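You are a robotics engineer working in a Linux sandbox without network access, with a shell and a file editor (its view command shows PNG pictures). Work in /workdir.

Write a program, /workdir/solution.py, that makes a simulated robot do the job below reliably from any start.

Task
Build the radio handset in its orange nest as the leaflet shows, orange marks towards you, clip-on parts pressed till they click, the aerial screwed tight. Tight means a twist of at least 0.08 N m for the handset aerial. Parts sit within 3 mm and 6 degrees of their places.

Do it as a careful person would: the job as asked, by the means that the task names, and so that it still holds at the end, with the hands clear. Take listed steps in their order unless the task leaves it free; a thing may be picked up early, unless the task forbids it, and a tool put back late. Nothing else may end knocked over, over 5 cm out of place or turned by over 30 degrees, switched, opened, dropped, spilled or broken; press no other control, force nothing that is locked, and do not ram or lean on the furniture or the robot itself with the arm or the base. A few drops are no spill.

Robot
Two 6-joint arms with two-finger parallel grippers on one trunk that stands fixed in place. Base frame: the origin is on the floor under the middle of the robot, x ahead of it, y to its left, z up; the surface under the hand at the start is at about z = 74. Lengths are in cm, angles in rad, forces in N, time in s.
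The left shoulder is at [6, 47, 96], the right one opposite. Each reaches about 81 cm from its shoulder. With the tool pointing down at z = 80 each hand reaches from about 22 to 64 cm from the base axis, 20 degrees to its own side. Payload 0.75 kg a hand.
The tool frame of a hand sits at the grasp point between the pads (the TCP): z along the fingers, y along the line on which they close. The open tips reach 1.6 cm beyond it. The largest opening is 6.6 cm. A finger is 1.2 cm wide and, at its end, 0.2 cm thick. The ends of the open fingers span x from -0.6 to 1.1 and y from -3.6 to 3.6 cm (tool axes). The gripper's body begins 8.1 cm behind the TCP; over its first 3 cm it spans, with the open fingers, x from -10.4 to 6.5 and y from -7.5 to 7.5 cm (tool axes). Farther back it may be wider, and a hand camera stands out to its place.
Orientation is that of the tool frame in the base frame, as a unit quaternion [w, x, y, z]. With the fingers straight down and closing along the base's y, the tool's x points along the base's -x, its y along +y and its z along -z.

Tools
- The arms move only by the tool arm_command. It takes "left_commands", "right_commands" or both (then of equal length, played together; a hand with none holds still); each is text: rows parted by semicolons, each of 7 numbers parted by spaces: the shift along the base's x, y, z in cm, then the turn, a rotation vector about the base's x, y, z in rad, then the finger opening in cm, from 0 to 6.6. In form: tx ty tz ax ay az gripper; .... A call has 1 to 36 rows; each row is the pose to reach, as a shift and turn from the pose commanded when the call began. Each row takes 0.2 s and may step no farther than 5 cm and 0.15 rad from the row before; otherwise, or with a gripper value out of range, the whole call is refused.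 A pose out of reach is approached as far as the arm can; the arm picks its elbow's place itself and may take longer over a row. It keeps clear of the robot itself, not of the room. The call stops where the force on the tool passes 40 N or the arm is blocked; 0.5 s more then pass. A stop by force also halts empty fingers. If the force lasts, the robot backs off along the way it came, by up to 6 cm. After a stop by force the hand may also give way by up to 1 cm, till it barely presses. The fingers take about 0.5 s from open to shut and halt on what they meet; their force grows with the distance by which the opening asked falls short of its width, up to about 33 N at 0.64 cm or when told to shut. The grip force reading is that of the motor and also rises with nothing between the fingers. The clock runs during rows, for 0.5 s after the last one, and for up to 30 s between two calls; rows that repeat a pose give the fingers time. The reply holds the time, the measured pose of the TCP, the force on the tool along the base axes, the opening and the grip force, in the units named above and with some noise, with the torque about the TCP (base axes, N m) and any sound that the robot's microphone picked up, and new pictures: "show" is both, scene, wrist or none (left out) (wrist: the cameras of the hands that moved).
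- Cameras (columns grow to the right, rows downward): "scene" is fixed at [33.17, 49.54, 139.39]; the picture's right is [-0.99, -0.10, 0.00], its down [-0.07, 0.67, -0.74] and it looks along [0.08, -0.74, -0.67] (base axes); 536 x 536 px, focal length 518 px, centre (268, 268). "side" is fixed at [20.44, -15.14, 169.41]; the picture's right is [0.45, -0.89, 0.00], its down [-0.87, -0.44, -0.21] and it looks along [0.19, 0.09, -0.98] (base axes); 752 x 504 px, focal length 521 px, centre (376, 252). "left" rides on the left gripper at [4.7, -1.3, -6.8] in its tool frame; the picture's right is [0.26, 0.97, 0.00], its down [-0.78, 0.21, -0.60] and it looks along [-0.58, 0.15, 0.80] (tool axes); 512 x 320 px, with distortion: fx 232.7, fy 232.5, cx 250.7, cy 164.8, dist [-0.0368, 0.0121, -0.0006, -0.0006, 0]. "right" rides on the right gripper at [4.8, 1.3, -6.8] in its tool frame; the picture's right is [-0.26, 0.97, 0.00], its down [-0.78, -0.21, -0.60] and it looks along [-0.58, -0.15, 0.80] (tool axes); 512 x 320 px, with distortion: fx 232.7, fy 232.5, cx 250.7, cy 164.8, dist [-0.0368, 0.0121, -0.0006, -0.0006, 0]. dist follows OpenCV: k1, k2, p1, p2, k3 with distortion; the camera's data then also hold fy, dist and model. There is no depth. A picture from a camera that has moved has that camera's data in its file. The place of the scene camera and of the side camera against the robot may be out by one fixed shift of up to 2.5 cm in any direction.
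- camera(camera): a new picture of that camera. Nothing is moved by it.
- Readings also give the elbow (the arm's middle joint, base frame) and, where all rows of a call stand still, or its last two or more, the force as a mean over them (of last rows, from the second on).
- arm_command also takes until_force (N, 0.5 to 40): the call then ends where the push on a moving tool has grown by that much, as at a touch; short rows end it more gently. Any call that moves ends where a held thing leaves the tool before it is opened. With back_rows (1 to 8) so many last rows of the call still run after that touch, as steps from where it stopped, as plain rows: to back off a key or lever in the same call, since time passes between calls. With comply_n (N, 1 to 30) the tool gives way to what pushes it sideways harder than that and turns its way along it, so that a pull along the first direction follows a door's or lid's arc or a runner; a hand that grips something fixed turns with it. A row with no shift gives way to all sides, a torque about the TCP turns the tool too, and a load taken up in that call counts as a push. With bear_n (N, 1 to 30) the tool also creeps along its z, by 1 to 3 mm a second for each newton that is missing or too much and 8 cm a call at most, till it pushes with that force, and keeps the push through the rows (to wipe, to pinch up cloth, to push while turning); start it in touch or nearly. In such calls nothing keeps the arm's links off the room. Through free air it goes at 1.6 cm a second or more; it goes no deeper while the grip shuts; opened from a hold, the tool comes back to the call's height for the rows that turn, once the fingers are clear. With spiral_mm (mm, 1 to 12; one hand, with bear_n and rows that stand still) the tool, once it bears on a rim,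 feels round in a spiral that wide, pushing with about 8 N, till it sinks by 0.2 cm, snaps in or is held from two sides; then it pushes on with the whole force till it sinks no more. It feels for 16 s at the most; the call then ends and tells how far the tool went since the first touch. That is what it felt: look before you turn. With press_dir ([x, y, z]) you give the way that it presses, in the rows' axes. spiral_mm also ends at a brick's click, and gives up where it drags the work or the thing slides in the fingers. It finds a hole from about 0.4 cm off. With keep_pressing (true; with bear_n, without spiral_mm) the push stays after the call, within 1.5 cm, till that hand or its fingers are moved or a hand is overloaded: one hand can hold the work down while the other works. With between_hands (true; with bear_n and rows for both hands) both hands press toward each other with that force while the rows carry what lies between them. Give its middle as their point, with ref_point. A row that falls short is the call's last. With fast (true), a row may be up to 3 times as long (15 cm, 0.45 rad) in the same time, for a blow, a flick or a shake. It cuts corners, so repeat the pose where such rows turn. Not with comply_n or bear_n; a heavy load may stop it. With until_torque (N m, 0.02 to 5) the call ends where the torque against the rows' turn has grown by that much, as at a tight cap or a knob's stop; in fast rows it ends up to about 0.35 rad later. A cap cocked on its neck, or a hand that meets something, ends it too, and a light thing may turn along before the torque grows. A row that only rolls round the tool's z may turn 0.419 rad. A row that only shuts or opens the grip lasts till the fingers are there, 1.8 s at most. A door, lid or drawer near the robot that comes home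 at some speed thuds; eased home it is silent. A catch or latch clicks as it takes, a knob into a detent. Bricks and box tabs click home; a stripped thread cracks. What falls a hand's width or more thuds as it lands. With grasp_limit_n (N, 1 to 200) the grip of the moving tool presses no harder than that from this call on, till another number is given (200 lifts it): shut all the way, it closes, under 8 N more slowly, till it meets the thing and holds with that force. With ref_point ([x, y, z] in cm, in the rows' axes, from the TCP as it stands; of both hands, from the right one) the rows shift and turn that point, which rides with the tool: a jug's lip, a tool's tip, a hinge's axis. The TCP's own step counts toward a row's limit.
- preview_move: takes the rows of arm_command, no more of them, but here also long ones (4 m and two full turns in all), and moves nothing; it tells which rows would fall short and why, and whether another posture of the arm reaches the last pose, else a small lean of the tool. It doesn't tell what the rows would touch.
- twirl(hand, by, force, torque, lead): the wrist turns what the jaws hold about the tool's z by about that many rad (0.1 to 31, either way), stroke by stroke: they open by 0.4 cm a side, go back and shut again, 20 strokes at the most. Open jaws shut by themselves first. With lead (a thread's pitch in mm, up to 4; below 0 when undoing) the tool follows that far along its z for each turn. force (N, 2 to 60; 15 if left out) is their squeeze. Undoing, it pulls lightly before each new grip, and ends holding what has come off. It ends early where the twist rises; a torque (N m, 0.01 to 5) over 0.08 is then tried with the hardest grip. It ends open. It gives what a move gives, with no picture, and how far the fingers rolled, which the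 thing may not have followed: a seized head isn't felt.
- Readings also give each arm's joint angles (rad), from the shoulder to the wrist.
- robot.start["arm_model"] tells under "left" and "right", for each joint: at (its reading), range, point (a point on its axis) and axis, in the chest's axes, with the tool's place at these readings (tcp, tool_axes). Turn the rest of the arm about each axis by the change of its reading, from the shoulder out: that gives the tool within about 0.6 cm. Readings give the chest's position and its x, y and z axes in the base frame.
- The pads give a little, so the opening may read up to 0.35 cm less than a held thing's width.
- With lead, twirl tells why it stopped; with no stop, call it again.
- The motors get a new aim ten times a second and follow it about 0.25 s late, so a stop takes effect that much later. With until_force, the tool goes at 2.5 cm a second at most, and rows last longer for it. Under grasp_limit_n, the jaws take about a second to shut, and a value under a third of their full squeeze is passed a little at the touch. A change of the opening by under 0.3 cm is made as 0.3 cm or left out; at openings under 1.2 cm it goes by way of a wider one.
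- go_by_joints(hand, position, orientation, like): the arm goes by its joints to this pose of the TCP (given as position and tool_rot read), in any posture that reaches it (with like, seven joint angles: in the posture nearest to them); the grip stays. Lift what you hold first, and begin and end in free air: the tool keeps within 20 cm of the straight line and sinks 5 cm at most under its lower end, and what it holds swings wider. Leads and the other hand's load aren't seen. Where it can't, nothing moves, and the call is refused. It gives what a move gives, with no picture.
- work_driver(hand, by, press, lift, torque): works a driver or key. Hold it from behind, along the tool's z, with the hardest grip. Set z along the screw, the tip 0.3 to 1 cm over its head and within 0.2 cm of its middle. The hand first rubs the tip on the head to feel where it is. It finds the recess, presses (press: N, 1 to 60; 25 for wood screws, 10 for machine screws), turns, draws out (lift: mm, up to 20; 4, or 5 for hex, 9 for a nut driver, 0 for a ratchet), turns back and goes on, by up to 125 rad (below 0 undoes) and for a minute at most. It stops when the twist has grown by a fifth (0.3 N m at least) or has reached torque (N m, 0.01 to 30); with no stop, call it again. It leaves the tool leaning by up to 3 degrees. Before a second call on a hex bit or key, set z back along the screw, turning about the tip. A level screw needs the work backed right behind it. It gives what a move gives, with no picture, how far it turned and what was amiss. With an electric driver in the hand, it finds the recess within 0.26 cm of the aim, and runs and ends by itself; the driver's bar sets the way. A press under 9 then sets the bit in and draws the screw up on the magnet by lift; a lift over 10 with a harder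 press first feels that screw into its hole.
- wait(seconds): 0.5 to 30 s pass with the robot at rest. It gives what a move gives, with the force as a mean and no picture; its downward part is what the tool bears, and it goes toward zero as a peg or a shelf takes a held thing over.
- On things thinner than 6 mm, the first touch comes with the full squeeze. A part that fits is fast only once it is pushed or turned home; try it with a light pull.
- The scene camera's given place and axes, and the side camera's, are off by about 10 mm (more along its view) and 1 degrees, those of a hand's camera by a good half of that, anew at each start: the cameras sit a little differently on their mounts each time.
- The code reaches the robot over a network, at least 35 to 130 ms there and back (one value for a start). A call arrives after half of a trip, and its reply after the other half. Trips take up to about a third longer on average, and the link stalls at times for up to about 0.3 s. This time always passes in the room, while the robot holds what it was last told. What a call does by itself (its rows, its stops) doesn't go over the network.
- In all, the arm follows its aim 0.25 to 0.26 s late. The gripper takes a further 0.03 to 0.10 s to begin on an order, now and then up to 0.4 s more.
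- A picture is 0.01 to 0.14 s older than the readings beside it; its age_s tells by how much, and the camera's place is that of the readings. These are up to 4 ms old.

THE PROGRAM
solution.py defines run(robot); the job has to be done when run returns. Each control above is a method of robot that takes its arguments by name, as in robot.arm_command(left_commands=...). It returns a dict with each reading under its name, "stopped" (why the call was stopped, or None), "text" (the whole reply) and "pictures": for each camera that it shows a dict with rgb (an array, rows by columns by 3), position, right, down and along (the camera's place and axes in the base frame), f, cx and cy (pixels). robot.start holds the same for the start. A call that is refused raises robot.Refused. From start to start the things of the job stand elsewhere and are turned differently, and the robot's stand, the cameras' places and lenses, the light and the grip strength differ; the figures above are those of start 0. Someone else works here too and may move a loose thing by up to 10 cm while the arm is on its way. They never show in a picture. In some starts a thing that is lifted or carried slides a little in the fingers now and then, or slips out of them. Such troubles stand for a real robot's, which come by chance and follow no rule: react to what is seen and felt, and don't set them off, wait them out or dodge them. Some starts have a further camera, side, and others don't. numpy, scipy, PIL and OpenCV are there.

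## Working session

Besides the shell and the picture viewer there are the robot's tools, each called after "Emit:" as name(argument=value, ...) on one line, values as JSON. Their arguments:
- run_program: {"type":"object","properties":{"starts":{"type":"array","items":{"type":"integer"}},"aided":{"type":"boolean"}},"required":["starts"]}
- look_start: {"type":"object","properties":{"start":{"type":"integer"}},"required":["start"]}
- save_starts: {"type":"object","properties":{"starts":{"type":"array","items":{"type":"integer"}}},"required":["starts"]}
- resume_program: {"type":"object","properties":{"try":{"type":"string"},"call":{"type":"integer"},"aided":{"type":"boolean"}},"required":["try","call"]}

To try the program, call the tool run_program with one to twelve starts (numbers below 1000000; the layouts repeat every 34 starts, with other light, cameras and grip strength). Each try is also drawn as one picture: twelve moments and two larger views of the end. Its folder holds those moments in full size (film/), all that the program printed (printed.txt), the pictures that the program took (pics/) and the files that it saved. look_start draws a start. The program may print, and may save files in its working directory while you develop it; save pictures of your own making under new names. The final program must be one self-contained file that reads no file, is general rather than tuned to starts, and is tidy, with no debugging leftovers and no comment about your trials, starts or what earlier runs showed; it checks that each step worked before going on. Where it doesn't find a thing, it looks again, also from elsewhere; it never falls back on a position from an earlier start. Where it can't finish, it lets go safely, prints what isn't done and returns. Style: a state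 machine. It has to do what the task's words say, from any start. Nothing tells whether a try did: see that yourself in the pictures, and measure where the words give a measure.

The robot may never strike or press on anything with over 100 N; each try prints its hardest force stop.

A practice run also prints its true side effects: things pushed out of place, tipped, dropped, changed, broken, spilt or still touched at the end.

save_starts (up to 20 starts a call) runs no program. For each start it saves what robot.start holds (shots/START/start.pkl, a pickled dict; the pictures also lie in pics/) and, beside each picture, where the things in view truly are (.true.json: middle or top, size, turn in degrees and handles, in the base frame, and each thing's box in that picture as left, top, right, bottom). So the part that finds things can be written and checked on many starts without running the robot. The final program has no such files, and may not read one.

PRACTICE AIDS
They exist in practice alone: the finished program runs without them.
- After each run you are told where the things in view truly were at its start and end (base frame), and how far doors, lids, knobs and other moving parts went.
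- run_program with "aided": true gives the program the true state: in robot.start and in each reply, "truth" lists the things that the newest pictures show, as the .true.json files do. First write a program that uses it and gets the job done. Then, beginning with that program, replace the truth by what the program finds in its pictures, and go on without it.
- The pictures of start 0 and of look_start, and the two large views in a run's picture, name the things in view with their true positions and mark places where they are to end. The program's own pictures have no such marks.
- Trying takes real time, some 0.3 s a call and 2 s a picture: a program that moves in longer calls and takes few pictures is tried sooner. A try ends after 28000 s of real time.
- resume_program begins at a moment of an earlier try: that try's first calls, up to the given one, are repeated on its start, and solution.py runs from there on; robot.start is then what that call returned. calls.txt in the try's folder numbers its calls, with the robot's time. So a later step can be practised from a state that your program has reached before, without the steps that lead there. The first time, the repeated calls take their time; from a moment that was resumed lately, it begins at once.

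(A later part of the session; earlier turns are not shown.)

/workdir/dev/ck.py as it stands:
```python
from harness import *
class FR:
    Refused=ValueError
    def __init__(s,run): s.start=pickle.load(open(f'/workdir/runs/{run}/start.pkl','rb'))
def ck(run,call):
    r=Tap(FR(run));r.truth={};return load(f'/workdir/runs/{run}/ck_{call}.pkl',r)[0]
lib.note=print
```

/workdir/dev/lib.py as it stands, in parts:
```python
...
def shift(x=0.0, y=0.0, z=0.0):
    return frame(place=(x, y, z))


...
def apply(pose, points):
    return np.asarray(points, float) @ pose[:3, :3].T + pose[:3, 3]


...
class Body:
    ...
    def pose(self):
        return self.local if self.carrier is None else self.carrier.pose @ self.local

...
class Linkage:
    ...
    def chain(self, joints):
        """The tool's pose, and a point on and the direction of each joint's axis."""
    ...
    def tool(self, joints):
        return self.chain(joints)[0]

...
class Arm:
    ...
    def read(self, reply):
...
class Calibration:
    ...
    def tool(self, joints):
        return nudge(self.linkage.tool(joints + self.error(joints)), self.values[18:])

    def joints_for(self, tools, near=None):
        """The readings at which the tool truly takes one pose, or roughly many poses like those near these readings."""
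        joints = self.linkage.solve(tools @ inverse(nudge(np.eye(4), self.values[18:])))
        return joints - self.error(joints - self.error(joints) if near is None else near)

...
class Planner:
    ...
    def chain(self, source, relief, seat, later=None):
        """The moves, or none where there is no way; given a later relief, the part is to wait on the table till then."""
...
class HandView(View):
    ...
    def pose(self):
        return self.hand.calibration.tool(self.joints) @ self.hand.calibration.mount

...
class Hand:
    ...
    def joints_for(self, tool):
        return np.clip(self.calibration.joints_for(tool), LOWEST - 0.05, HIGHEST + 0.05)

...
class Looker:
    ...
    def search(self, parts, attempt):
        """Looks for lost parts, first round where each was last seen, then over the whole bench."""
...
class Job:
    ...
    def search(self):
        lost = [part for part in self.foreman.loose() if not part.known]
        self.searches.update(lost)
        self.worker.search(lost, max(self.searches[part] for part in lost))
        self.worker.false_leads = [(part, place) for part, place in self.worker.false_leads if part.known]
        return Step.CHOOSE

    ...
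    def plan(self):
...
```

```bash
cd /workdir; for f in runs/0[3-4]*/replies.txt; do awk -v f=$f '/^# /{c=$2; k=$3} /_position/{p=$0} /out of reach/{print f, c, k, substr($0,1,230)}' $f; done | cut -c1-260; grep -n "CORNERS" -r src; cat src/35_hand.py
```

```text
runs/049_start128/replies.txt 95 arm_command right hand out of reach, approached as far as the arm can: row 10 (row 10: the arm would meet the robot's body; short by 1.8 cm and 0.0 rad)
runs/049_start128/replies.txt 199 arm_command right hand out of reach, approached as far as the arm can: row 5 (row 5: the arm would meet the robot's body; short by 1.4 cm and 0.0 rad)
runs/049_start128/replies.txt 200 arm_command right hand out of reach, approached as far as the arm can: row 8 (row 8: the arm would meet the robot's body; short by 0.4 cm and 0.0 rad)
runs/049_start128/replies.txt 201 arm_command right hand out of reach, approached as far as the arm can: row 1 (row 1: the arm would meet the robot's body; short by 0.6 cm and 0.017 rad)
runs/049_start128/replies.txt 202 arm_command right hand out of reach, approached as far as the arm can: row 1 (row 1: the arm would meet the robot's body; short by 2.1 cm and 0.017 rad)
runs/049_start128/replies.txt 219 arm_command right hand out of reach, approached as far as the arm can: row 18 (row 18: joint 5 at its end (1 is at the shoulder); short by 0.8 cm and 0.14 rad)
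runs/049_start128/replies.txt 220 arm_command right hand out of reach, approached as far as the arm can: row 1 (row 1: joint 5 at its end (1 is at the shoulder); short by 3.2 cm and 0.14 rad)
runs/049_start128/replies.txt 222 arm_command right hand out of reach, approached as far as the arm can: row 2 (row 2: joint 5 at its end (1 is at the shoulder); short by 3.3 cm and 0.14 rad)
runs/049_start128/replies.txt 242 arm_command right hand out of reach, approached as far as the arm can: row 9 (row 9: the arm would meet the robot's body; short by 0.6 cm and 0.035 rad)
src/55_motion.py:57:        corners = placed(self.arm.linkage.tool(joints), CORNERS)
src/35_hand.py:14:CORNERS = np.array([*product((-1.8, 1.9), (-3.7, 3.7), [TIP]), *product((-2.0, 2.0), (-5.5, 5.5), [-4.0]),
# ---------------------------------------------------------------- the gripper

TIP = 1.6
PAD_X = 0.34
# Sections of a finger: z, then its span along x and, from the pad outwards, along y.
FINGER = np.array([(TIP, -0.154, 0.833, 0.0, 0.162), (-0.9, -1.019, 1.343, 0.232, 1.245), (-2.2, -1.6, 1.6, 0.25, 1.85),
                   (-5.5, -3.4, 1.6, 0.25, 2.0)])
KNUCKLE = np.array([(-3.0, -1.0, 1.8, 0.6, 3.4), (-5.5, -3.0, 2.0, 0.6, 4.0)])
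# The faces of the gripper's body: the rail, the hand camera, the block that stands out opposite, and the wrist.
BODY = (((-3.4, 3.0), (-7.5, 7.5), (-8.1, -8.1)), ((3.0, 6.4), (-3.4, 3.4), (-5.6, -5.6)), ((6.5, 6.5), (-3.4, 3.4), (-8.1, -6.8)),
        ((-10.4, -4.8), (-2.8, 2.8), (-8.1, -8.1)), ((-11.8, -11.8), (-2.8, 2.8), (-14, -10)),
        ((4, 4), (-3.5, 3.5), (-18, -9.7)), ((-4, -4), (-3.5, 3.5), (-18, -15.5)))
# The corners of the open gripper that the robot keeps clear of its own trunk.
CORNERS = np.array([*product((-1.8, 1.9), (-3.7, 3.7), [TIP]), *product((-2.0, 2.0), (-5.5, 5.5), [-4.0]),
                    *product((-3.4, 6.5), (-8.1, 0, 8.1), [-8.1]), *product([6.5], (-3, 3), [-5.6]), *product([-10.4], (-3, 3), [-11])])


def section(row, width, side):
    z, x0, x1, y0, y1 = row
    return np.array([(x0, y0, z), (x1, y0, z), (x1, y1, z), (x0, y1, z)]) * [1, side, 1] + side * width / 2 * Y


def finger_shape(width):
    """The outlines of the fingers' ends."""
    shape = Shape()
    for side in (-1, 1):
        tip, root = (section(row, width, side) for row in FINGER[:2])
        shape.solid(np.vstack([tip, root]))
        normals = unit(np.cross(tip - root, np.roll(root, -1, axis=0) - root))
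        normals *= np.sign((normals * (root - shape.corners[-1].mean(axis=0))).sum(axis=1, keepdims=True))
        for k in range(4):
            shape.edge(tip[k], root[k], normals[k - 1], normals[k], 'dark', 0)
            shape.edge(tip[k], tip[(k + 1) % 4], normals[k], Z, 'dark', 0)
    return shape


def lattice(xs, ys, zs, spacing):
    return np.array(list(product(*(np.linspace(a, b, int(np.ceil((b - a) / spacing)) + 1) for a, b in (xs, ys, zs)))))


def finger_points(rows, count, width, opening):
    """Points on the space that both fingers sweep between two widths."""
    steps = np.linspace(0, 1, count)[:, None]
    return np.array([(x, side * y, z) for z, x0, x1, y0, y1 in rows[0] + steps * (rows[1] - rows[0])
                     for x in (x0, (x0 + x1) / 2, x1) for y in (width / 2 + y0, opening / 2 + y1) for side in (-1, 1)])


@cache
def gripper_points(width, opening):
    """The gripper's surface, in three groups from the fingertips to the body."""
    return (finger_points(FINGER[:2], 7, width, opening),
            np.vstack([finger_points(rows, 4, width, opening) for rows in (FINGER[1:3], FINGER[2:], KNUCKLE)]),
            np.vstack([lattice(*face, 1.4) for face in BODY]))


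def block_fingers(view, mount, width):
    """Marks the pixels that the fingers cover."""
    for side, rows in product((-1, 1), (FINGER[:2], FINGER[1:3], FINGER[2:], KNUCKLE)):
        corners = np.vstack([section(row, width, side) for row in rows])
        pixels = view.project(apply(inverse(mount), corners))
        cv2.fillConvexPoly(view.blocked, cv2.convexHull(np.round(pixels).astype(np.int32)), 1)
    view.blocked = cv2.dilate(view.blocked, cv2.getStructuringElement(cv2.MORPH_ELLIPSE, (7, 7)))


def find_mount(view, told, width):
    """Where the camera truly sits on the gripper, from the fingers in its picture."""
    shape, prior = finger_shape(width), inverse(told)
    firm = firmness(prior, np.eye(3), 0.006, [0.35, 0.35, 0.7], about=told[:3, 3])
    starts = sorted((slide_search(view, shape, shift(z=z) @ prior, 28) for z in np.arange(-1.6, 1.7, 0.4)), key=lambda s: -s[0])
    match = max((refine(view, shape, pose, prior, firm) for _, pose in starts[:3]), key=lambda m: m.share)
    return inverse(match.pose), match.share
```

```bash
cd /workdir; cat > dev/q2.py <<'P'
import sys,re,pickle
from ck import *
job=ck('049_start128',94);h=job.worker.hands['right']
txt=open('/workdir/runs/049_start128/replies.txt').read()
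for c in (95,199,200,201,202,242):
    blk=txt.split(f'# {c} ')[1].split('\n# ')[0]
    j=np.delete(eval(re.search(r'right_joint angles: (.*)',blk).group(1)),2)
    T=h.arm.linkage.tool(j);cs=apply(T,CORNERS);low=cs[cs[:,2]<95]
    k=low[:,0].argmin();print(c,T[:3,3].round(1),low[np.argsort(low[:,0])[:3]].round(1).tolist(), h.arm.linkage.chain(j)[1][4].round(1))
job.plan();m=job.move;goal=job.part.pose@m.reach
for s in (0,3.8):
    j=h.joints_for(goal@shift(z=-s));cs=apply(h.arm.linkage.tool(j),CORNERS);print(s,cs[np.argsort(cs[:,0])[:4]].round(1).tolist(),h.arm.linkage.chain(j)[1][4].round(1))
P
cd dev; OPENBLAS_NUM_THREADS=1 python3 q2.py; rm -f notes.txt; awk '/^# 199 /,/^# 201 /' ../runs/049_start128/replies.txt | grep -v "^left" | cut -c1-200 | head -14
```

```text
95 [ 30.1 -12.8  80.9] [[17.1, -5.1, 83.9], [19.2, -13.8, 85.6], [21.1, -0.6, 83.8]] [21.6 -5.  97.2]
199 [ 30.7 -14.   80.5] [[17.4, -6.8, 83.5], [19.8, -15.4, 85.3], [21.2, -2.2, 83.3]] [22.  -6.2 96.7]
200 [ 30.8 -14.1  80.2] [[17.5, -6.9, 83.1], [19.9, -15.5, 85.0], [21.3, -2.3, 83.0]] [22.1 -6.3 96.4]
201 [ 30.8 -14.1  80.2] [[17.5, -6.8, 83.1], [19.9, -15.4, 85.0], [21.3, -2.2, 83.0]] [22.1 -6.3 96.4]
202 [ 30.8 -14.1  80.2] [[17.5, -6.8, 83.1], [19.9, -15.4, 85.0], [21.3, -2.2, 83.0]] [22.1 -6.3 96.4]
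242 [ 30.4 -13.1  79.3] [[17.7, -5.2, 82.9], [19.6, -14.0, 84.4], [21.8, -0.8, 82.7]] [22.7 -5.4 96. ]
   plan crystal [('right', 10.0, -53)]
0 [[18.8, -6.7, 78.0], [20.8, -15.4, 79.8], [22.8, -2.3, 78.0], [25.1, -15.9, 77.2]] [23.3 -6.6 91.3]
3.8 [[17.1, -5.1, 81.1], [19.2, -13.8, 82.8], [21.1, -0.6, 81.0], [23.5, -14.2, 80.2]] [21.7 -5.  94.4]
# 199 arm_command {} 
t: 1025.2
right_position: [30.65, -14.06, 80.47]
right_tool_rot: [0.117, 0.897, -0.319, 0.284]
right_wrist_force: [0.6, 1.6, 3.2]
right_ft_torque: [-0.16, 0.08, 0.0]
right_width: 2.31
right_gripper_force: 0.1
right_joint angles: [1.197, 0.604, 0.0, 1.723, -0.642, 1.15, -0.89]
right_elbow: [13.97, -26.6, 117.3]
right hand out of reach, approached as far as the arm can: row 5 (row 5: the arm would meet the robot's body; short by 1.4 cm and 0.0 rad)
right joints allow a turn about the tool's z of: [3.84, 0.0]
# 200 arm_command {} 
t: 1027.4
```

```bash
cd /workdir; cat src/68_look.py src/60_scene.py
```

```text
# ---------------------------------------------------------------- looking round


class Looker:
    """Moves the hands' cameras to where they see what is needed."""

    # Where the left camera stands to see the nest, and the bearing of the picture's top; the right one mirrors it.
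    NEST_VIEWS = (((-3, 5, 29), -np.pi / 2), ((0, 12, 26), 0.0), ((-16, 9, 25), np.pi))

    def __init__(self, robot):
        self.belief = Belief()
        self.scene = Scene(self.belief)
        self.finder = Finder(self.scene)
        self.hands = {side: Hand(robot, side, self.belief) for side in SIDES}
        self.parked, self.false_leads = set(), []
        self.last_view, self.last_share = None, 0.0

    def park(self, side):
        hand = self.hands[side]
        if side not in self.parked:
            if self.scene.nest.known:
                hand.travel(hand.parking, self.scene.relief())
            else:
                hand.swing(hand.joints_for(hand.parking))
            self.parked.add(side)

    def use(self, side):
        """One hand, with the other out of its way."""
        self.park('right' if side == 'left' else 'left')
        self.parked.discard(side)
        return self.hands[side]

    def see(self, view, body=None):
        """Takes a view in and notes the parts that are missing from it; gives the share of the body's edges that showed."""
        before = body and body.local  # DEV
        shares = self.scene.take_in(view)
        note('   see', ' '.join(f'{other.name}:{share:.2f}' for other, share in shares.items()), '|', gap(before, body.local).round(2) if body else '')
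        for part, share in shares.items():
            if share < 0.2 and not part.fitted and part.carrier is self.scene.nest:
                part.doubted = True
        self.last_view, self.last_share = view, shares.get(body, 0.0)
        return self.last_share

    def calibrate(self, side):
        """Shows the nest to a hand's camera from several sides, seeking it first if need be; gives the views."""
        hand, nest, mirror = self.use(side), self.scene.nest, np.array([1, SIDES[side], 1])
        guesses, views, seen = cycle([(46, 0), (44, 12), (44, -12), (54, 0), (38, 0)]), [], 0
        for eye, azimuth in 3 * self.NEST_VIEWS:
            place = nest.pose[:3, 3] if nest.known else np.r_[next(guesses), TABLE]
            view = hand.swing(hand.joints_for(hand.aimed(place + mirror * eye, place, azimuth * SIDES[side])), look=True)
            views.append(view)
            seen += self.see(view, nest) > 0.58 if nest.known else self.finder.find_nest(view)
            if seen >= 2 and len(views) >= 3:
                return views
        raise Setback(f'the {side} camera does not find the nest')

    def viewpoints(self, targets, distance):
        """Hands and tool poses for seeing one of the targets, their cameras' poses, and what speaks against each."""
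        relief, sides, tools, cameras, costs = self.scene.relief(), [], [], [], []
        for side, hand in self.hands.items():
            poses, cost = hand.viewpoints(targets, distance, relief)
            sides += [side] * len(poses)
            tools.append(poses)
            cameras.append(poses @ hand.calibration.mount)
            costs.append(cost + 0.5 * (side in self.parked))
        return sides, np.vstack(tools), np.vstack(cameras), np.concatenate(costs)

    def view_from(self, side, tool):
        return self.use(side).travel(tool, self.scene.relief(), WIDEST, look=True)

    def look_over(self, region, distance, views, most=8):
        """The views, with as many new ones as it takes to show the region sharply."""
        points, lack = self.finder.lack(views, region)
        if not len(points):
            return views
        _, spaced = np.unique((points[:, :2] // 9).astype(int), axis=0, return_inverse=True)
        sides, tools, cameras, costs = self.viewpoints([points[spaced.ravel() == k].mean(axis=0) for k in np.unique(spaced)], distance)
        costs[tools[:, 2, 3] < self.scene.level + 11.5 * (not self.scene.named['aerial'].known)] = np.inf
        gains = np.zeros((len(tools), len(points)))
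        for side, hand in self.hands.items():
            blank, mine = hand.blank(WIDEST), np.array(sides) == side
            seen = placed(np.linalg.inv(cameras[mine]), points)
            gains[mine] = blank.shows(blank.project(seen), 12) * np.minimum(detail(seen), 0.8)
        chosen = []
        while len(chosen) < most and len(tools):
            worth = np.minimum(gains, lack) @ lack
            best = (worth / (4 + costs)).argmax()
            if worth[best] < (1.5 if chosen or views else 0):
                break
            chosen.append(best)
            lack = np.maximum(lack - gains[best], 0)
        views = list(views)
        for k in sorted(chosen, key=lambda k: (sides[k] in self.parked, sides[k], tools[k][0, 3])):
            views.append(self.view_from(sides[k], tools[k]))
            self.see(views[-1])
        return views

    def place(self, part, pose):
        """Takes a part to be where it has been sighted, on the table or on other things."""
        pose = part.nearest(pose, part.pose, by_looks=True) if part.known else pose
        if apply(pose, part.shape.hull)[:, 2].min() < self.scene.level + 0.4:
            self.scene.lay(part, pose)
        else:
            self.scene.put(part, self.scene.nest, pose, spreads(pose, np.eye(3), 0.05, 0.25))

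    def pick_out(self, views, parts, region, base=0.0):
        """Finds what it can of the parts in the views, the plainest first."""
        for part in sorted(parts, key=lambda part: list(TELLS).index(part.name)):
            left = region.copy()
            for _, place in filter(lambda lead: lead[0] is part, self.false_leads):
                left &= ~self.finder.region(place, 1.5)
            sighting = Sighting(np.eye(4)) if part.known else self.finder.find(views, part, left, base)
            if not part.known: note('   find', part.name, round(sighting.merit, 2), round(sighting.lead, 2), apply(sighting.pose, part.shape.centre).round(1))
            if sighting.merit > (0.3 if part.faint else 0.42):
                self.place(part, sighting.pose)

    def search_handset(self, part):
        """Looks for a part that may have been left at its seat, or have fallen on to the handset."""
        seat, views = self.scene.seat_of(part), []
        for _ in range(2):
            views.append(self.close_look(self.scene.nest, raised(self.scene.nest.pose, self.scene.deck), views))
            self.see(views[-1])
        sighting = self.finder.compare(views, part, [raised(seat, height) for height in (0, part.entry)])
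        note('   at seat', round(sighting.merit, 2))
        if sighting.merit > 0.55:
            self.place(part, sighting.pose)
        self.pick_out(views, [part], self.finder.region(self.scene.nest.middle, 8), self.scene.deck)

    def search(self, parts, attempt):
        """Looks for lost parts, first round where each was last seen, then over the whole bench."""
        views = []
        for part in parts:
            if part.last_seen is not None and not part.known:
                region = self.finder.region(part.last_seen, 10 + np.ptp(part.shape.hull, axis=0).max() / 2)
                for most in (1, 4):
                    if not part.known:
                        views = self.look_over(region, 22, views, most)
                        self.pick_out(views, [part], region)
                if not part.known and (attempt > 1 or np.linalg.norm((part.last_seen - self.scene.nest.middle)[:2]) < 12):
                    self.search_handset(part)
        if not all(part.known for part in parts):
            views = self.look_over(self.finder.region(), (22, 19, 25)[attempt % 3], views, 14)
            self.pick_out(views, parts, self.finder.region())

    def close_look(self, part, pose, avoid):
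        """A view of a part at this pose, from near by and from elsewhere than the views to avoid."""
        middle = apply(pose, part.shape.centre)
        for distance in 12.5 + 0.55 * np.ptp(part.shape.hull, axis=0).max() + np.array([0, 4, 9]):
            sides, tools, cameras, costs = self.viewpoints([middle], distance)
            if len(tools):
                break
        else:
            raise Setback(f'no camera gets near the {part.name}')
        ways = unit(cameras[:, :3, 3] - middle)
        lying = part.symmetry == ROUND and abs(pose[2, 2]) < 0.5
        costs += 4 * np.maximum(0, 0.6 - np.abs(ways @ pose[:3, 2])) if lying else 4 * np.abs(ways[:, 2] - 0.93)
        for view in avoid:
            costs += 3 * np.exp(8 * (ways @ unit(view.pose[:3, 3] - middle) - 1))
        sight = middle + ways[:, None] * np.linspace(1.5, 9, 12)[:, None]
        costs += 3 * (sight[..., 2] < self.scene.relief(without=[part]).height(sight, 0.6)).any(axis=1)
        blanks = {side: hand.blank(WIDEST) for side, hand in self.hands.items()}
        corners = placed(np.linalg.inv(cameras) @ pose, part.shape.hull)
        costs += [4 * (1 - blanks[side].shows(blanks[side].project(seen), 8).mean()) for side, seen in zip(sides, corners)]
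        return self.view_from(sides[costs.argmin()], tools[costs.argmin()])

    def inspect(self, part):
        """Makes sure, from near by, where and how a loose part lies; tells whether it is there."""
        pose, views = part.pose, []
        base = max(0.0, apply(pose, part.shape.hull)[:, 2].min() - self.scene.level)
        while len(views) < 3:
            views.append(self.close_look(part, pose, views))
            share = self.see(views[-1], part)
            sighting = self.finder.compare(views, part, [part.pose if share > 0.4 else pose])
            if sighting.merit < 0.6 or part.faint:
                found = self.finder.find(views, part, self.finder.region(part.middle, 3 + np.ptp(part.shape.hull, axis=0).max() / 2), base)
                sighting = self.finder.compare(views, part, [found.pose, sighting.pose]) if found.merit else sighting
            note('   inspect', part.name, round(share, 2), round(sighting.merit, 2), round(sighting.lead, 2), gap(pose, sighting.pose).round(2))
            if sighting.merit > 0.45 and sighting.lead > 0.13 and len(views) > part.faint or sighting.merit < 0.2:
                break
        if sighting.merit < 0.4:
            return False
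        if share < 0.58 or not part.alike(sighting.pose, part.pose):
            self.place(part, sighting.pose)
            self.scene.take_in(views[-1], part)
        part.sure, part.doubted = True, False
        return True
# ---------------------------------------------------------------- keeping track of things

TABLE = 74.0


def spreads(pose, axes, turns, shifts, about=(0, 0, 0)):
    return np.linalg.inv(firmness(pose, axes, turns, shifts, about))


def silhouette(view, shape, pose):
    return cv2.convexHull(np.round(view.project(apply(pose, shape.hull))).astype(np.int32))


def pixel_doubt(view, shape, pose, cov):
    """By how many pixels the shape's corners may be out."""
    corners = shape.hull[::1 + len(shape.hull) // 8]
    seen = apply(pose, corners)
    moves = [view.project(apply(nudge(pose, 0.01 * step), corners)) - view.project(seen) for step in np.linalg.cholesky(cov).T]
    return 100 * np.sqrt(np.square(moves).sum(axis=(0, 2)).mean() / 2)


class Scene:
    """The nest and the parts, as the hands' cameras have shown them."""

    def __init__(self, belief):
        self.belief = belief
        self.nest, self.parts = Body('nest', nest_shape(), 2, (UPRIGHT,)), kit()
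        self.nest.fitted = True
        self.named = {body.name: body for body in (self.nest, *self.parts)}

    @property
    def level(self):
        return self.nest.pose[2, 3] if self.nest.known else TABLE

    def others(self, view, body):
        return [other for other in self.named.values()
                if other is not body and other.known and other.carrier in (None, self.nest, view.hand)]

    def screens(self, view, body, pose):
        """The things that may hide some of a body at this pose in the camera's axes."""
        x, y, w, h = cv2.boundingRect(silhouette(view, body.shape, pose))
        found = []
        for other in self.others(view, body):
            place = view.sees(other)
            a, b, c, d = cv2.boundingRect(silhouette(view, other.shape, place))
            if apply(place, other.shape.hull)[:, 2].min() > 0.5 and a < x + w and x < a + c and b < y + h and y < b + d:
                found.append((other.shape, place))
        return found

    def fit_near(self, view, body, pose, cov, screens):
        """The best match near a pose that is known this well."""
        firm, doubt = np.linalg.inv(cov), pixel_doubt(view, body.shape, pose, cov)
        starts = [pose]
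        if doubt > 1.5:
            centre = apply(pose, body.shape.centre)
            along = centre @ pose[:3, :3]
            scale = np.sqrt(along @ cov[3:, 3:] @ along) / (centre @ centre)
            vague = scale * np.ptp(silhouette(view, body.shape, pose), axis=0).max() > 3
            starts += [slide_search(view, body.shape, shift(*(k * scale * centre)) @ pose, 3 * doubt + 2, screens)[1]
                       for k in ((-1.4, 0, 1.4) if vague else (0,))]
        reaches = (10, 7, 5, 3, 2, 1.5, 1.5)[np.searchsorted([-8, -5, -1.5], -doubt):]
        return max((refine(view, body.shape, start, pose, firm, screens, reaches) for start in starts), key=lambda m: m.count)

    def match(self, view, body):
        """The best match where a body is thought to be; None if too little of it shows."""
        pose = view.sees(body)
        if apply(pose, body.shape.centre)[2] < 3:
            return None
        screens = self.screens(view, body, pose)
        if len(visible_edges(view, body.shape, pose, screens).index) < 16:
            return None
        return self.fit_near(view, body, pose, self.belief.spread(view, body), screens)

    def loosen(self, view, body, amount):
        """Allows for the body to have moved: in the fingers, on the table or, if it is fixed, as the arm's play makes it seem."""
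        if body.carrier is view.hand:
            view.hand.may_have_slid(amount)
        elif body.fitted:
            self.belief.loosen(view.hand.calibration, np.diag(np.r_[[0] * 12, amount * Calibration.PLAY, [0] * 6] ** 2))
        else:
            self.belief.loosen(body, amount ** 2 * spreads(body.pose, np.eye(3), (0.002, 0.002, 0.04), (0.13, 0.13, 0.02), body.shape.centre))

    def match_freely(self, view, body, match):
        """A clearly better match that is found by doubting what is known, or else this one."""
        known = self.belief.cov.copy()
        self.loosen(view, body, 3.0)
        freer = self.match(view, body)
        if freer.share > max(body.clear_share + 0.04, match.share + 0.15) and freer.count > 18:
            return freer
        self.belief.cov = known
        return match

    def take_in(self, view, only=None):
        """Learns from all that is near in a view, the fixed and the clearest first; gives the share of each thing's edges that showed."""
        near = [body for body in ([only] if only else self.others(view, None))
                if np.ptp(body.shape.hull, axis=0).max() > 0.065 * np.linalg.norm(body.middle - view.pose[:3, 3])]
        for body in near:
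            if body.carrier is self.nest and not body.fitted:
                self.loosen(view, body, 0.2)
        matches = {body: match for body in near if (match := self.match(view, body))}
        order = sorted(matches, key=lambda body: -(1 + 2 * body.fitted) * matches[body].count * matches[body].share ** 2)
        anchored = False
        for body in order:
            match = matches[body] if body is order[0] or body.carrier is view.hand else self.match(view, body)
            if match and match.share < body.clear_share and not (body.faint or body.fitted and anchored):
                match = self.match_freely(view, body, match)
            if not match:
                continue
            matches[body] = match
            if match.share > (0.4 if body.carrier is view.hand else body.clear_share):
                self.belief.absorb(view, body, match)
                anchored |= body.fitted
            elif match.share > 0.4 and not body.fitted:
                body.correct(gap(view.sees(body), match.pose))
        return {body: matches[body].share for body in order}

    def put(self, part, carrier, pose, cov):
        part.carrier, part.local = carrier, inverse(carrier.pose) @ pose
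        self.belief.reset(part, cov)

    def lay(self, part, pose, place=0.3, yaw=0.08):
        """The part rests on the table at about this pose."""
        up = pose[2, :3]
        rotation = aligning(pose[:3, :3] @ (np.sign(up) * (np.abs(up) == np.abs(up).max())), Z) @ pose[:3, :3]
        pose = part.resting(rotation, apply(pose, part.shape.centre) * [1, 1, 0] + self.level * Z)
        self.put(part, self.nest, pose, spreads(pose, np.eye(3), (0.005, 0.005, yaw), (place, place, 0.05), part.shape.centre))

    def lose(self, part):
        if part.known:
            part.last_seen = part.middle
        part.carrier = part.local = None
        part.fitted = part.sure = part.doubted = part.caught = False
        part.ends_alike, part.turned = part.name == 'crystal', 0.0

    def seat_of(self, part):
        """Where the part belongs, by where its host is."""
        host = self.named[part.host]
        if host is self.nest or not host.fitted:
            return self.nest.pose @ part.seat
        level = host.nearest(host.local, np.eye(4))
        return self.nest.pose @ shift(*(level[:3, 3] - host.seat[:3, 3])) @ spun(part.seat, heading(level), host.seat[:3, 3])

    @property
    def deck(self):
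        """The height of the handset's top face over the table."""
        tops = (('cover', COVER_TOP), ('board', BOARD_TOP), ('case', CASE_FLOOR))
        return next((self.named[name].seat[2, 3] + top for name, top in tops if self.named[name].fitted), NEST_TOP)

    @property
    def exposed(self):
        """The fitted parts that show from above."""
        lid = max((k for k, part in enumerate(self.parts) if part.fitted and part.name in ('board', 'cover')), default=0)
        return [part for k, part in enumerate(self.parts) if part.fitted and (k >= lid or part.name == 'button')]

    def offset(self, part):
        """By how much the part is turned and shifted from its seat."""
        return gap(part.nearest(self.seat_of(part), part.pose), part.pose)

    def relief(self, without=(), fitted=()):
        """All things but some and those in a hand, with some taken to be at their seats already."""
        lying = [body for body in self.named.values() if body.known and body.carrier in (None, self.nest)]
        things = [(body.shape, self.seat_of(body) if body in fitted else body.pose) for body in lying if body not in without]
        places = [(part.middle if part.known else part.last_seen, part) for part in self.parts]
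        return Relief(self.nest.pose[:3, 3], things, [(place, np.ptp(part.shape.hull, axis=0)[:2].max() / 2 + 2)
                                                      for place, part in places if place is not None])
```

```bash
cd /workdir; sed -n '/SEARCH crystal call 124/,/call 153/p' runs/049_start128/notes.txt | grep -v "\[v" | cut -c1-180 | head -60
```

```text
== SEARCH crystal call 124 t 532 cpu 274
   see board:0.80 nest:0.86 case:0.75 cover:0.91 blue stick:0.80 button:0.89 yellow stick:0.70 | 
   find crystal 0.15 0.11 [ 38.9 -12.5  74.8]
   see board:0.79 nest:0.88 case:0.77 cover:0.90 blue stick:0.81 button:0.86 yellow stick:0.67 | 
   find crystal 0.15 0.27 [ 39.  -12.5  74.7]
   see aerial:0.96 blue cap:0.93 | 
   see cover:0.83 nest:0.83 aerial:0.84 case:0.86 button:0.91 | 
   see board:0.77 nest:0.70 case:0.66 aerial:0.88 yellow stick:0.78 blue stick:0.80 cover:0.94 button:0.89 | 
   see nest:0.73 case:0.54 blue stick:0.67 board:0.80 yellow stick:0.61 | 
   see nest:0.69 case:0.47 | 
   see board:0.75 nest:0.68 case:0.52 yellow stick:0.61 | 
   see cover:0.86 nest:0.77 | 
   see board:0.73 nest:0.75 cover:0.79 case:0.68 aerial:0.87 | 
   see cover:0.81 | 
   find crystal 0.45 0.07 [ 57.6 -19.9  74.5]
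== LOCATE crystal call 136 t 615 cpu 301
   see cover:0.82 nest:0.82 aerial:0.84 case:0.73 crystal:0.36 | [0. 0. 0. 0. 0. 0.]
   inspect crystal 0.36 0.5 0.23 [ 1.46 -0.69 -0.69  0.34  0.79  0.29]
   see cover:0.81 nest:0.82 aerial:0.82 case:0.71 board:0.71 crystal:0.39 | [0. 0. 0. 0. 0. 0.]
   inspect crystal 0.39 0.49 0.22 [ 1.46 -0.69 -0.69  0.34  0.79  0.29]
== PLAN crystal call 139 t 633 cpu 309
   plan aerial [('right', 1.3, 15), ('right', 1.1, 15)]
== LOCATE aerial call 139 t 633 cpu 328
   see board:0.82 nest:0.76 case:0.86 cover:0.82 aerial:0.81 yellow cap:0.94 | [-0.   -0.   -0.    0.01  0.01 -0.  ]
   inspect aerial 0.81 0.84 0.61 [ 0.   -0.01 -0.03  0.09  0.06 -0.13]
== PLAN crystal call 140 t 660 cpu 331
   plan aerial [('right', 1.3, 15), ('right', 1.1, 15)]
== PICK aerial call 140 t 660 cpu 351
   see board:0.74 nest:0.59 cover:0.87 case:0.76 aerial:0.72 crystal:0.07 | [ 0.    0.   -0.    0.02  0.   -0.  ]
   miss [-0.06  0.01  1.14]
   width 0.48 of 1.9 miss [0.23 0.25 1.81] 32.2
   see board:0.73 nest:0.61 case:0.81 cover:0.86 aerial:0.77 crystal:0.03 | [ 0.    0.   -0.    0.39  0.09 -0.  ]
>> Setback in PICK: the fingers did not close on the aerial
== RECOVER aerial call 148 t 697 cpu 354
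== LOCATE crystal call 149 t 699 cpu 355
   see cover:0.81 nest:0.90 aerial:0.85 crystal:0.22 | [0. 0. 0. 0. 0. 0.]
   inspect crystal 0.22 0.29 0.04 [-1.45 -0.66 -0.65  0.28 -0.14  1.44]
   see aerial:0.83 cover:0.69 crystal:0.43 | [ 0.    0.01  0.    0.88 -0.02 -0.48]
   inspect crystal 0.43 0.28 0.05 [ 0.    0.11 -0.    0.59 -0.04 -0.6 ]
   see aerial:0.87 yellow cap:0.98 | [0. 0. 0. 0. 0. 0.]
   inspect crystal 0.0 0.31 0.02 [-0.   -0.6  -0.    1.36 -0.27 -0.47]
>> The crystal is not where it was thought to be.
== SEARCH crystal call 152 t 718 cpu 365
   see nest:0.85 board:0.79 case:0.79 cover:0.81 aerial:0.87 blue cap:0.96 button:0.77 | 
   find crystal 0.07 0.3 [ 60.9 -11.3  74.7]
   see cover:0.80 nest:0.94 aerial:0.88 yellow cap:0.94 | 
   find crystal 0.1 0.11 [ 58.5 -11.2  74.4]
   see nest:0.79 board:0.71 case:0.71 blue stick:0.82 yellow stick:0.80 button:0.92 cover:0.99 | 
   see nest:0.75 board:0.73 case:0.60 cover:0.88 yellow stick:0.89 blue stick:0.71 | 
   see nest:0.81 board:0.79 case:0.64 button:0.94 blue cap:0.97 blue stick:0.86 yellow cap:0.93 | 
   see nest:0.86 board:0.77 case:0.95 cover:0.78 yellow stick:0.78 | 
   see cover:0.95 aerial:0.86 | 
   see nest:0.73 blue stick:0.68 case:0.48 yellow stick:0.63 board:0.88 | 
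   see board:0.75 nest:0.70 case:0.49 yellow stick:0.60 | 
   see nest:0.93 | 
   see  | 
   find crystal 0.26 0.09 [64.  31.4 74.3]
== SEARCH crystal call 164 t 795 cpu 397
   see board:0.78 nest:0.81 case:0.79 aerial:0.86 button:0.91 yellow cap:0.91 cover:0.78 | 
   find crystal 0.42 0.01 [ 57.8 -19.7  74.5]
```

```bash
cd /workdir; grep -n "INSERT yellow cap" runs/049_start114/notes.txt; sed -n '/INSERT yellow cap/,$p' runs/049_start114/notes.txt | grep -v "\[v" | cut -c1-200 | head -70; cat dev/ins.py
```

```text
541:== INSERT yellow cap call 332 t 1097 cpu 326
580:== INSERT yellow cap call 357 t 1146 cpu 335
== INSERT yellow cap call 332 t 1097 cpu 326
   vantage [ 2.8 -2.8  0. ]
   see cover:0.97 nest:0.68 button:0.94 lens:0.97 yellow stick:0.68 yellow cap:0.98 | [-0.  0.  0. -0. -0.  0.]
   see nest:0.72 cover:0.79 yellow cap:0.96 | [ 0.    0.    0.   -0.01  0.    0.02]
   peck [0. 0.] [-0.1  -0.1   0.45] [-0.14 -0.12  0.4 ] [4.7 3.5 9. ] False 1.71
   press 16 [-0.16 -0.13  0.42] [-3.6 -3.2 14.8] False
   press 22 [-0.24 -0.22  0.19] [ 4.8  5.3 20.3] False
   press 28 [-0.7  -0.63 -0.91] [ 3.7  2.9 20.8] False
== RELEASE yellow cap call 339 t 1112 cpu 329
   see nest:0.73 cover:0.75 aerial:0.70 yellow cap:0.73 | [-0.02 -0.01  0.01 -1.16 -0.1  -0.09]
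   seated off [-0.02 -0.   -0.01 -1.17 -0.08 -0.09]
== PRESS yellow cap call 342 t 1116 cpu 330
   push 0.1 -8.0
   landed [-0.11 -0.14 -0.07]
   press 14 [-0.27 -0.27 -0.25] [-0.7 -0.2 13.8] False
   press 21 [-0.42 -0.38 -0.32] [ 2.4  2.5 22.9] False
   press 27 [-0.46 -0.42 -0.35] [ 6.   4.3 29.3] False
   press 32 [-0.56 -0.51 -0.35] [-1.  -0.2 32.9] False
   press 35 [-0.57 -0.51 -0.36] [ 2.3  1.4 37.3] False
== VERIFY yellow cap call 350 t 1128 cpu 330
>> Setback in VERIFY: the yellow cap is not home
   truth [46.0, -13.0, 79.8] 109.0 74
== RECOVER yellow cap call 350 t 1128 cpu 330
== LOCATE yellow cap call 351 t 1129 cpu 331
   see cover:0.88 nest:0.69 aerial:0.75 button:0.74 yellow cap:0.62 | [-0.    0.01  0.01  0.05  0.01 -0.02]
   inspect yellow cap 0.62 0.72 0.35 [-0.    0.01  0.01  0.06  0.02  0.09]
== PLAN yellow cap call 352 t 1132 cpu 332
   plan yellow cap [('right', 1.6, 23)]
== PICK yellow cap call 352 t 1132 cpu 333
   see nest:0.97 cover:0.95 lens:0.97 yellow stick:0.94 button:0.67 yellow cap:0.53 | [-0.    0.02  0.02  0.06 -0.01 -0.08]
   miss [ 0.12 -0.01  0.01]
   width 1.68 of 1.8 miss [ 0.09  0.02 -0.01] 32.7
   see nest:0.99 cover:0.95 lens:0.95 aerial:0.73 yellow stick:0.89 button:0.71 yellow cap:0.24 | [0. 0. 0. 0. 0. 0.]
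== INSERT yellow cap call 357 t 1146 cpu 335
   vantage [-1.5 -2.6  0. ]
   see nest:0.87 cover:0.92 yellow stick:0.83 button:0.76 yellow cap:0.22 | [0. 0. 0. 0. 0. 0.]
   see cover:0.97 nest:0.96 lens:0.95 aerial:0.64 blue cap:0.97 button:0.75 yellow cap:0.29 | [0. 0. 0. 0. 0. 0.]
   peck [0. 0.] [0.09 0.02 0.79] [0.1  0.06 0.77] [1.3 2.  9.3] False 1.68
   peck [0. 0.] [-0.07  0.11  0.78] [-0.06  0.15  0.75] [3.6 2.  9.6] False 1.68
   peck [0. 0.] [ 0.2  -0.13  0.78] [ 0.26 -0.1   0.77] [1.4 2.6 8.4] False 1.68
   peck [0. 0.] [-0.09 -0.07  0.79] [-0.1  -0.05  0.77] [1.4 2.6 8.3] False 1.68
   peck [0. 0.] [-0.01  0.19  0.77] [-0.03  0.24  0.73] [0.4 2.7 7.9] False 1.68
   peck [0. 0.] [0.   0.11 0.78] [-0.04  0.14  0.75] [2.3 2.8 8.9] False 1.68
   peck [0. 0.] [ 0.   -0.04  0.79] [ 0.01 -0.    0.76] [2.1 1.6 9.9] False 1.68
   vantage [-1.5 -2.6  0. ]
   see nest:0.87 cover:0.95 yellow stick:0.84 button:0.80 yellow cap:0.22 | [0. 0. 0. 0. 0. 0.]
   see cover:0.97 nest:0.98 aerial:0.73 lens:0.97 blue cap:0.95 button:0.73 yellow cap:0.25 | [0. 0. 0. 0. 0. 0.]
   peck [0. 0.] [0.07 0.1  0.81] [0.06 0.15 0.77] [2.5 2.4 8.5] False 1.68
   peck [0. 0.] [0.11 0.05 0.81] [0.12 0.05 0.78] [2.8 1.4 8.9] False 1.68
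   peck [-0.02  0.  ] [-0.08 -0.02  0.81] [-0.05  0.02  0.78] [-0.1  0.4  9.2] False 1.68
   peck [ 0.02 -0.06] [ 0.12 -0.03  0.81] [0.13 0.   0.8 ] [2.6 1.5 9. ] False 1.68
   peck [ 0.02 -0.06] [ 0.23 -0.23  0.81] [ 0.25 -0.25  0.77] [3.5 2.2 8.2] False 1.68
   peck [ 0.02 -0.06] [-0.07  0.07  0.84] [-0.1   0.09  0.81] [2.8 2.7 9.4] False 1.68
   peck [ 0.02 -0.06] [ 0.06 -0.11  0.84] [ 0.08 -0.08  0.81] [4.4 3.7 8.7] False 1.68
   peck [-0.04 -0.08] [-0.   -0.13  0.83] [-0.03 -0.12  0.8 ] [3.  1.6 9.2] False 1.68
   peck [0.02 0.02] [-0.05  0.08  0.81] [-0.04  0.12  0.77] [2.4 3.4 8.6] False 1.68
   peck [0.02 0.  ] [-0.02  0.1   0.82] [-0.04  0.12  0.78] [0.3 0.3 9. ] False 1.68
   peck [0.02 0.  ] [-0.02 -0.01  0.82] [-0.01 -0.    0.79] [3.  2.5 9. ] False 1.68
   peck [-0.12 -0.06] [-0.05  0.03  0.83] [-0.06  0.02  0.8 ] [4.6 1.6 8.9] False 1.68
   peck [-0.12 -0.06] [-0.41 -0.05  0.86] [-0.78  0.02  0.61] [1.4 1.  6.3] False 1.68
   press 16 [-1.22 -0.02  0.26] [ 1.6  1.8 13.4] False
   press 22 [-1.33 -0.16  0.12] [ 4.5  2.2 21.1] False
   press 28 [-1.7  -0.49 -0.5 ] [ 5.7  4.3 25.6] False
== RELEASE yellow cap call 404 t 1234 cpu 343
   see nest:0.98 cover:0.96 lens:0.95 button:0.64 yellow cap:0.47 | [-0.   -0.    0.   -0.09  0.02  0.04]
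   seated off [-0.   -0.    0.   -0.09  0.02  0.04]
== PRESS yellow cap call 407 t 1237 cpu 344
   push 0.8 -8.0
   landed [-0.09 -0.02 -0.05]
   press 14 [-0.85 -0.54 -1.57] [-4.8 -4.1  2.2] False
# ins.py PARTREGEX RUNprefix... : insertion stats
import sys,re,glob,numpy as np
def vecs(l): return [np.array(v.split(),float) for v in re.findall(r'\[([^\]]*)\]',l)]
for a in sys.argv[2:]:
  for d in sorted(glob.glob(f'/workdir/runs/{a}*')):
    try: t=open(d+'/notes.txt').read()
    except: continue
    for blk in re.split(r'(?m)^== ',t):
        m=re.match(r'INSERT (.*?) call (\d+)',blk)
        if not m or not re.search(sys.argv[1],m[1]): continue
        out=[];sh=re.findall(re.escape(m[1])+r':([\d.]+)',blk)
        for l in blk.split('\n'):
            if l.startswith('   peck'): v=vecs(l);p=v[2];out.append('%.0f/%.0f(%.0f)%s'%(100*v[1][2],100*p[2],100*np.hypot(*v[1][:2]),'*' if 'True' in l else ''))
            if l.startswith('   press'): v=vecs(l);out.append('P%.0f~%.0f%s'%(100*v[0][2],100*np.hypot(*(v[0]-p)[:2]),'*' if 'True' in l else ''))
        print(d.split('/')[-1][:3]+d.split('start')[1].rjust(4),m[1][:6].ljust(6),','.join(s[2:] for s in sh[:3]).ljust(8),' '.join(out if len(out)<9 else out[:3]+['..%d..'%len(out)]+out[-4:]))
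```

```bash
cd /workdir/dev; python3 ins.py "cap|lens" 049 048 046 045 044 2>&1 | cut -c1-220 | head -70
```

```text
049 103 lens            26/-2(7) P-14~4*
049 103 blue c 99,98    32/4(4) P-10~7*
049 103 yellow 50,94    43/11(3) P-2~10*
049 107 lens   80       23/18(11) P4~5*
049 107 blue c 99,98    36/1(1)*
049 107 yellow 49,91    17/7(15) P-3~4*
049 114 lens            12/3(5) P-5~2*
049 114 blue c 99       46/9(6) P-3~6*
049 114 yellow 98,96    45/40(14) P42~2 P19~14 P-91~76
049 114 yellow 22,29,22 79/77(9) 78/75(13) 78/77(24) ..23.. 86/61(41) P26~44 P12~58 P-50~105
049 130 lens   93       39/25(1) P22~1 P9~4*
049 130 blue c 99       47/8(10) P-5~7*
049 130 yellow 94       44/9(5) P-6~5*
044  76 lens   96       38/16(8) P4~5*
044  76 blue c 96       40/0(5) P-10~9*
044  76 yellow 48,96    48/10(3) P2~6*
044  84 lens            29/25(12) P15~1*
044  84 blue c 99,96    53/21(15) P4~16*
044  84 yellow 00       52/20(20) P2~10*
044  90 lens   96       26/17(2) P5~3*
044  90 blue c 99       42/8(2) P-6~7*
044  90 yellow 86,95    46/13(2) P1~6*
044  95 lens            33/12(6) P2~5*
044  95 blue c 99,99    40/8(4) P0~3*
044  95 yellow 92,98    23/20(12) P12~4*
044  97 lens   84       52/30(8) P26~2 P15~5*
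044  97 blue c 98       53/8(16) P-5~6*
044  97 yellow 99,98    42/8(10) P-7~10*
```

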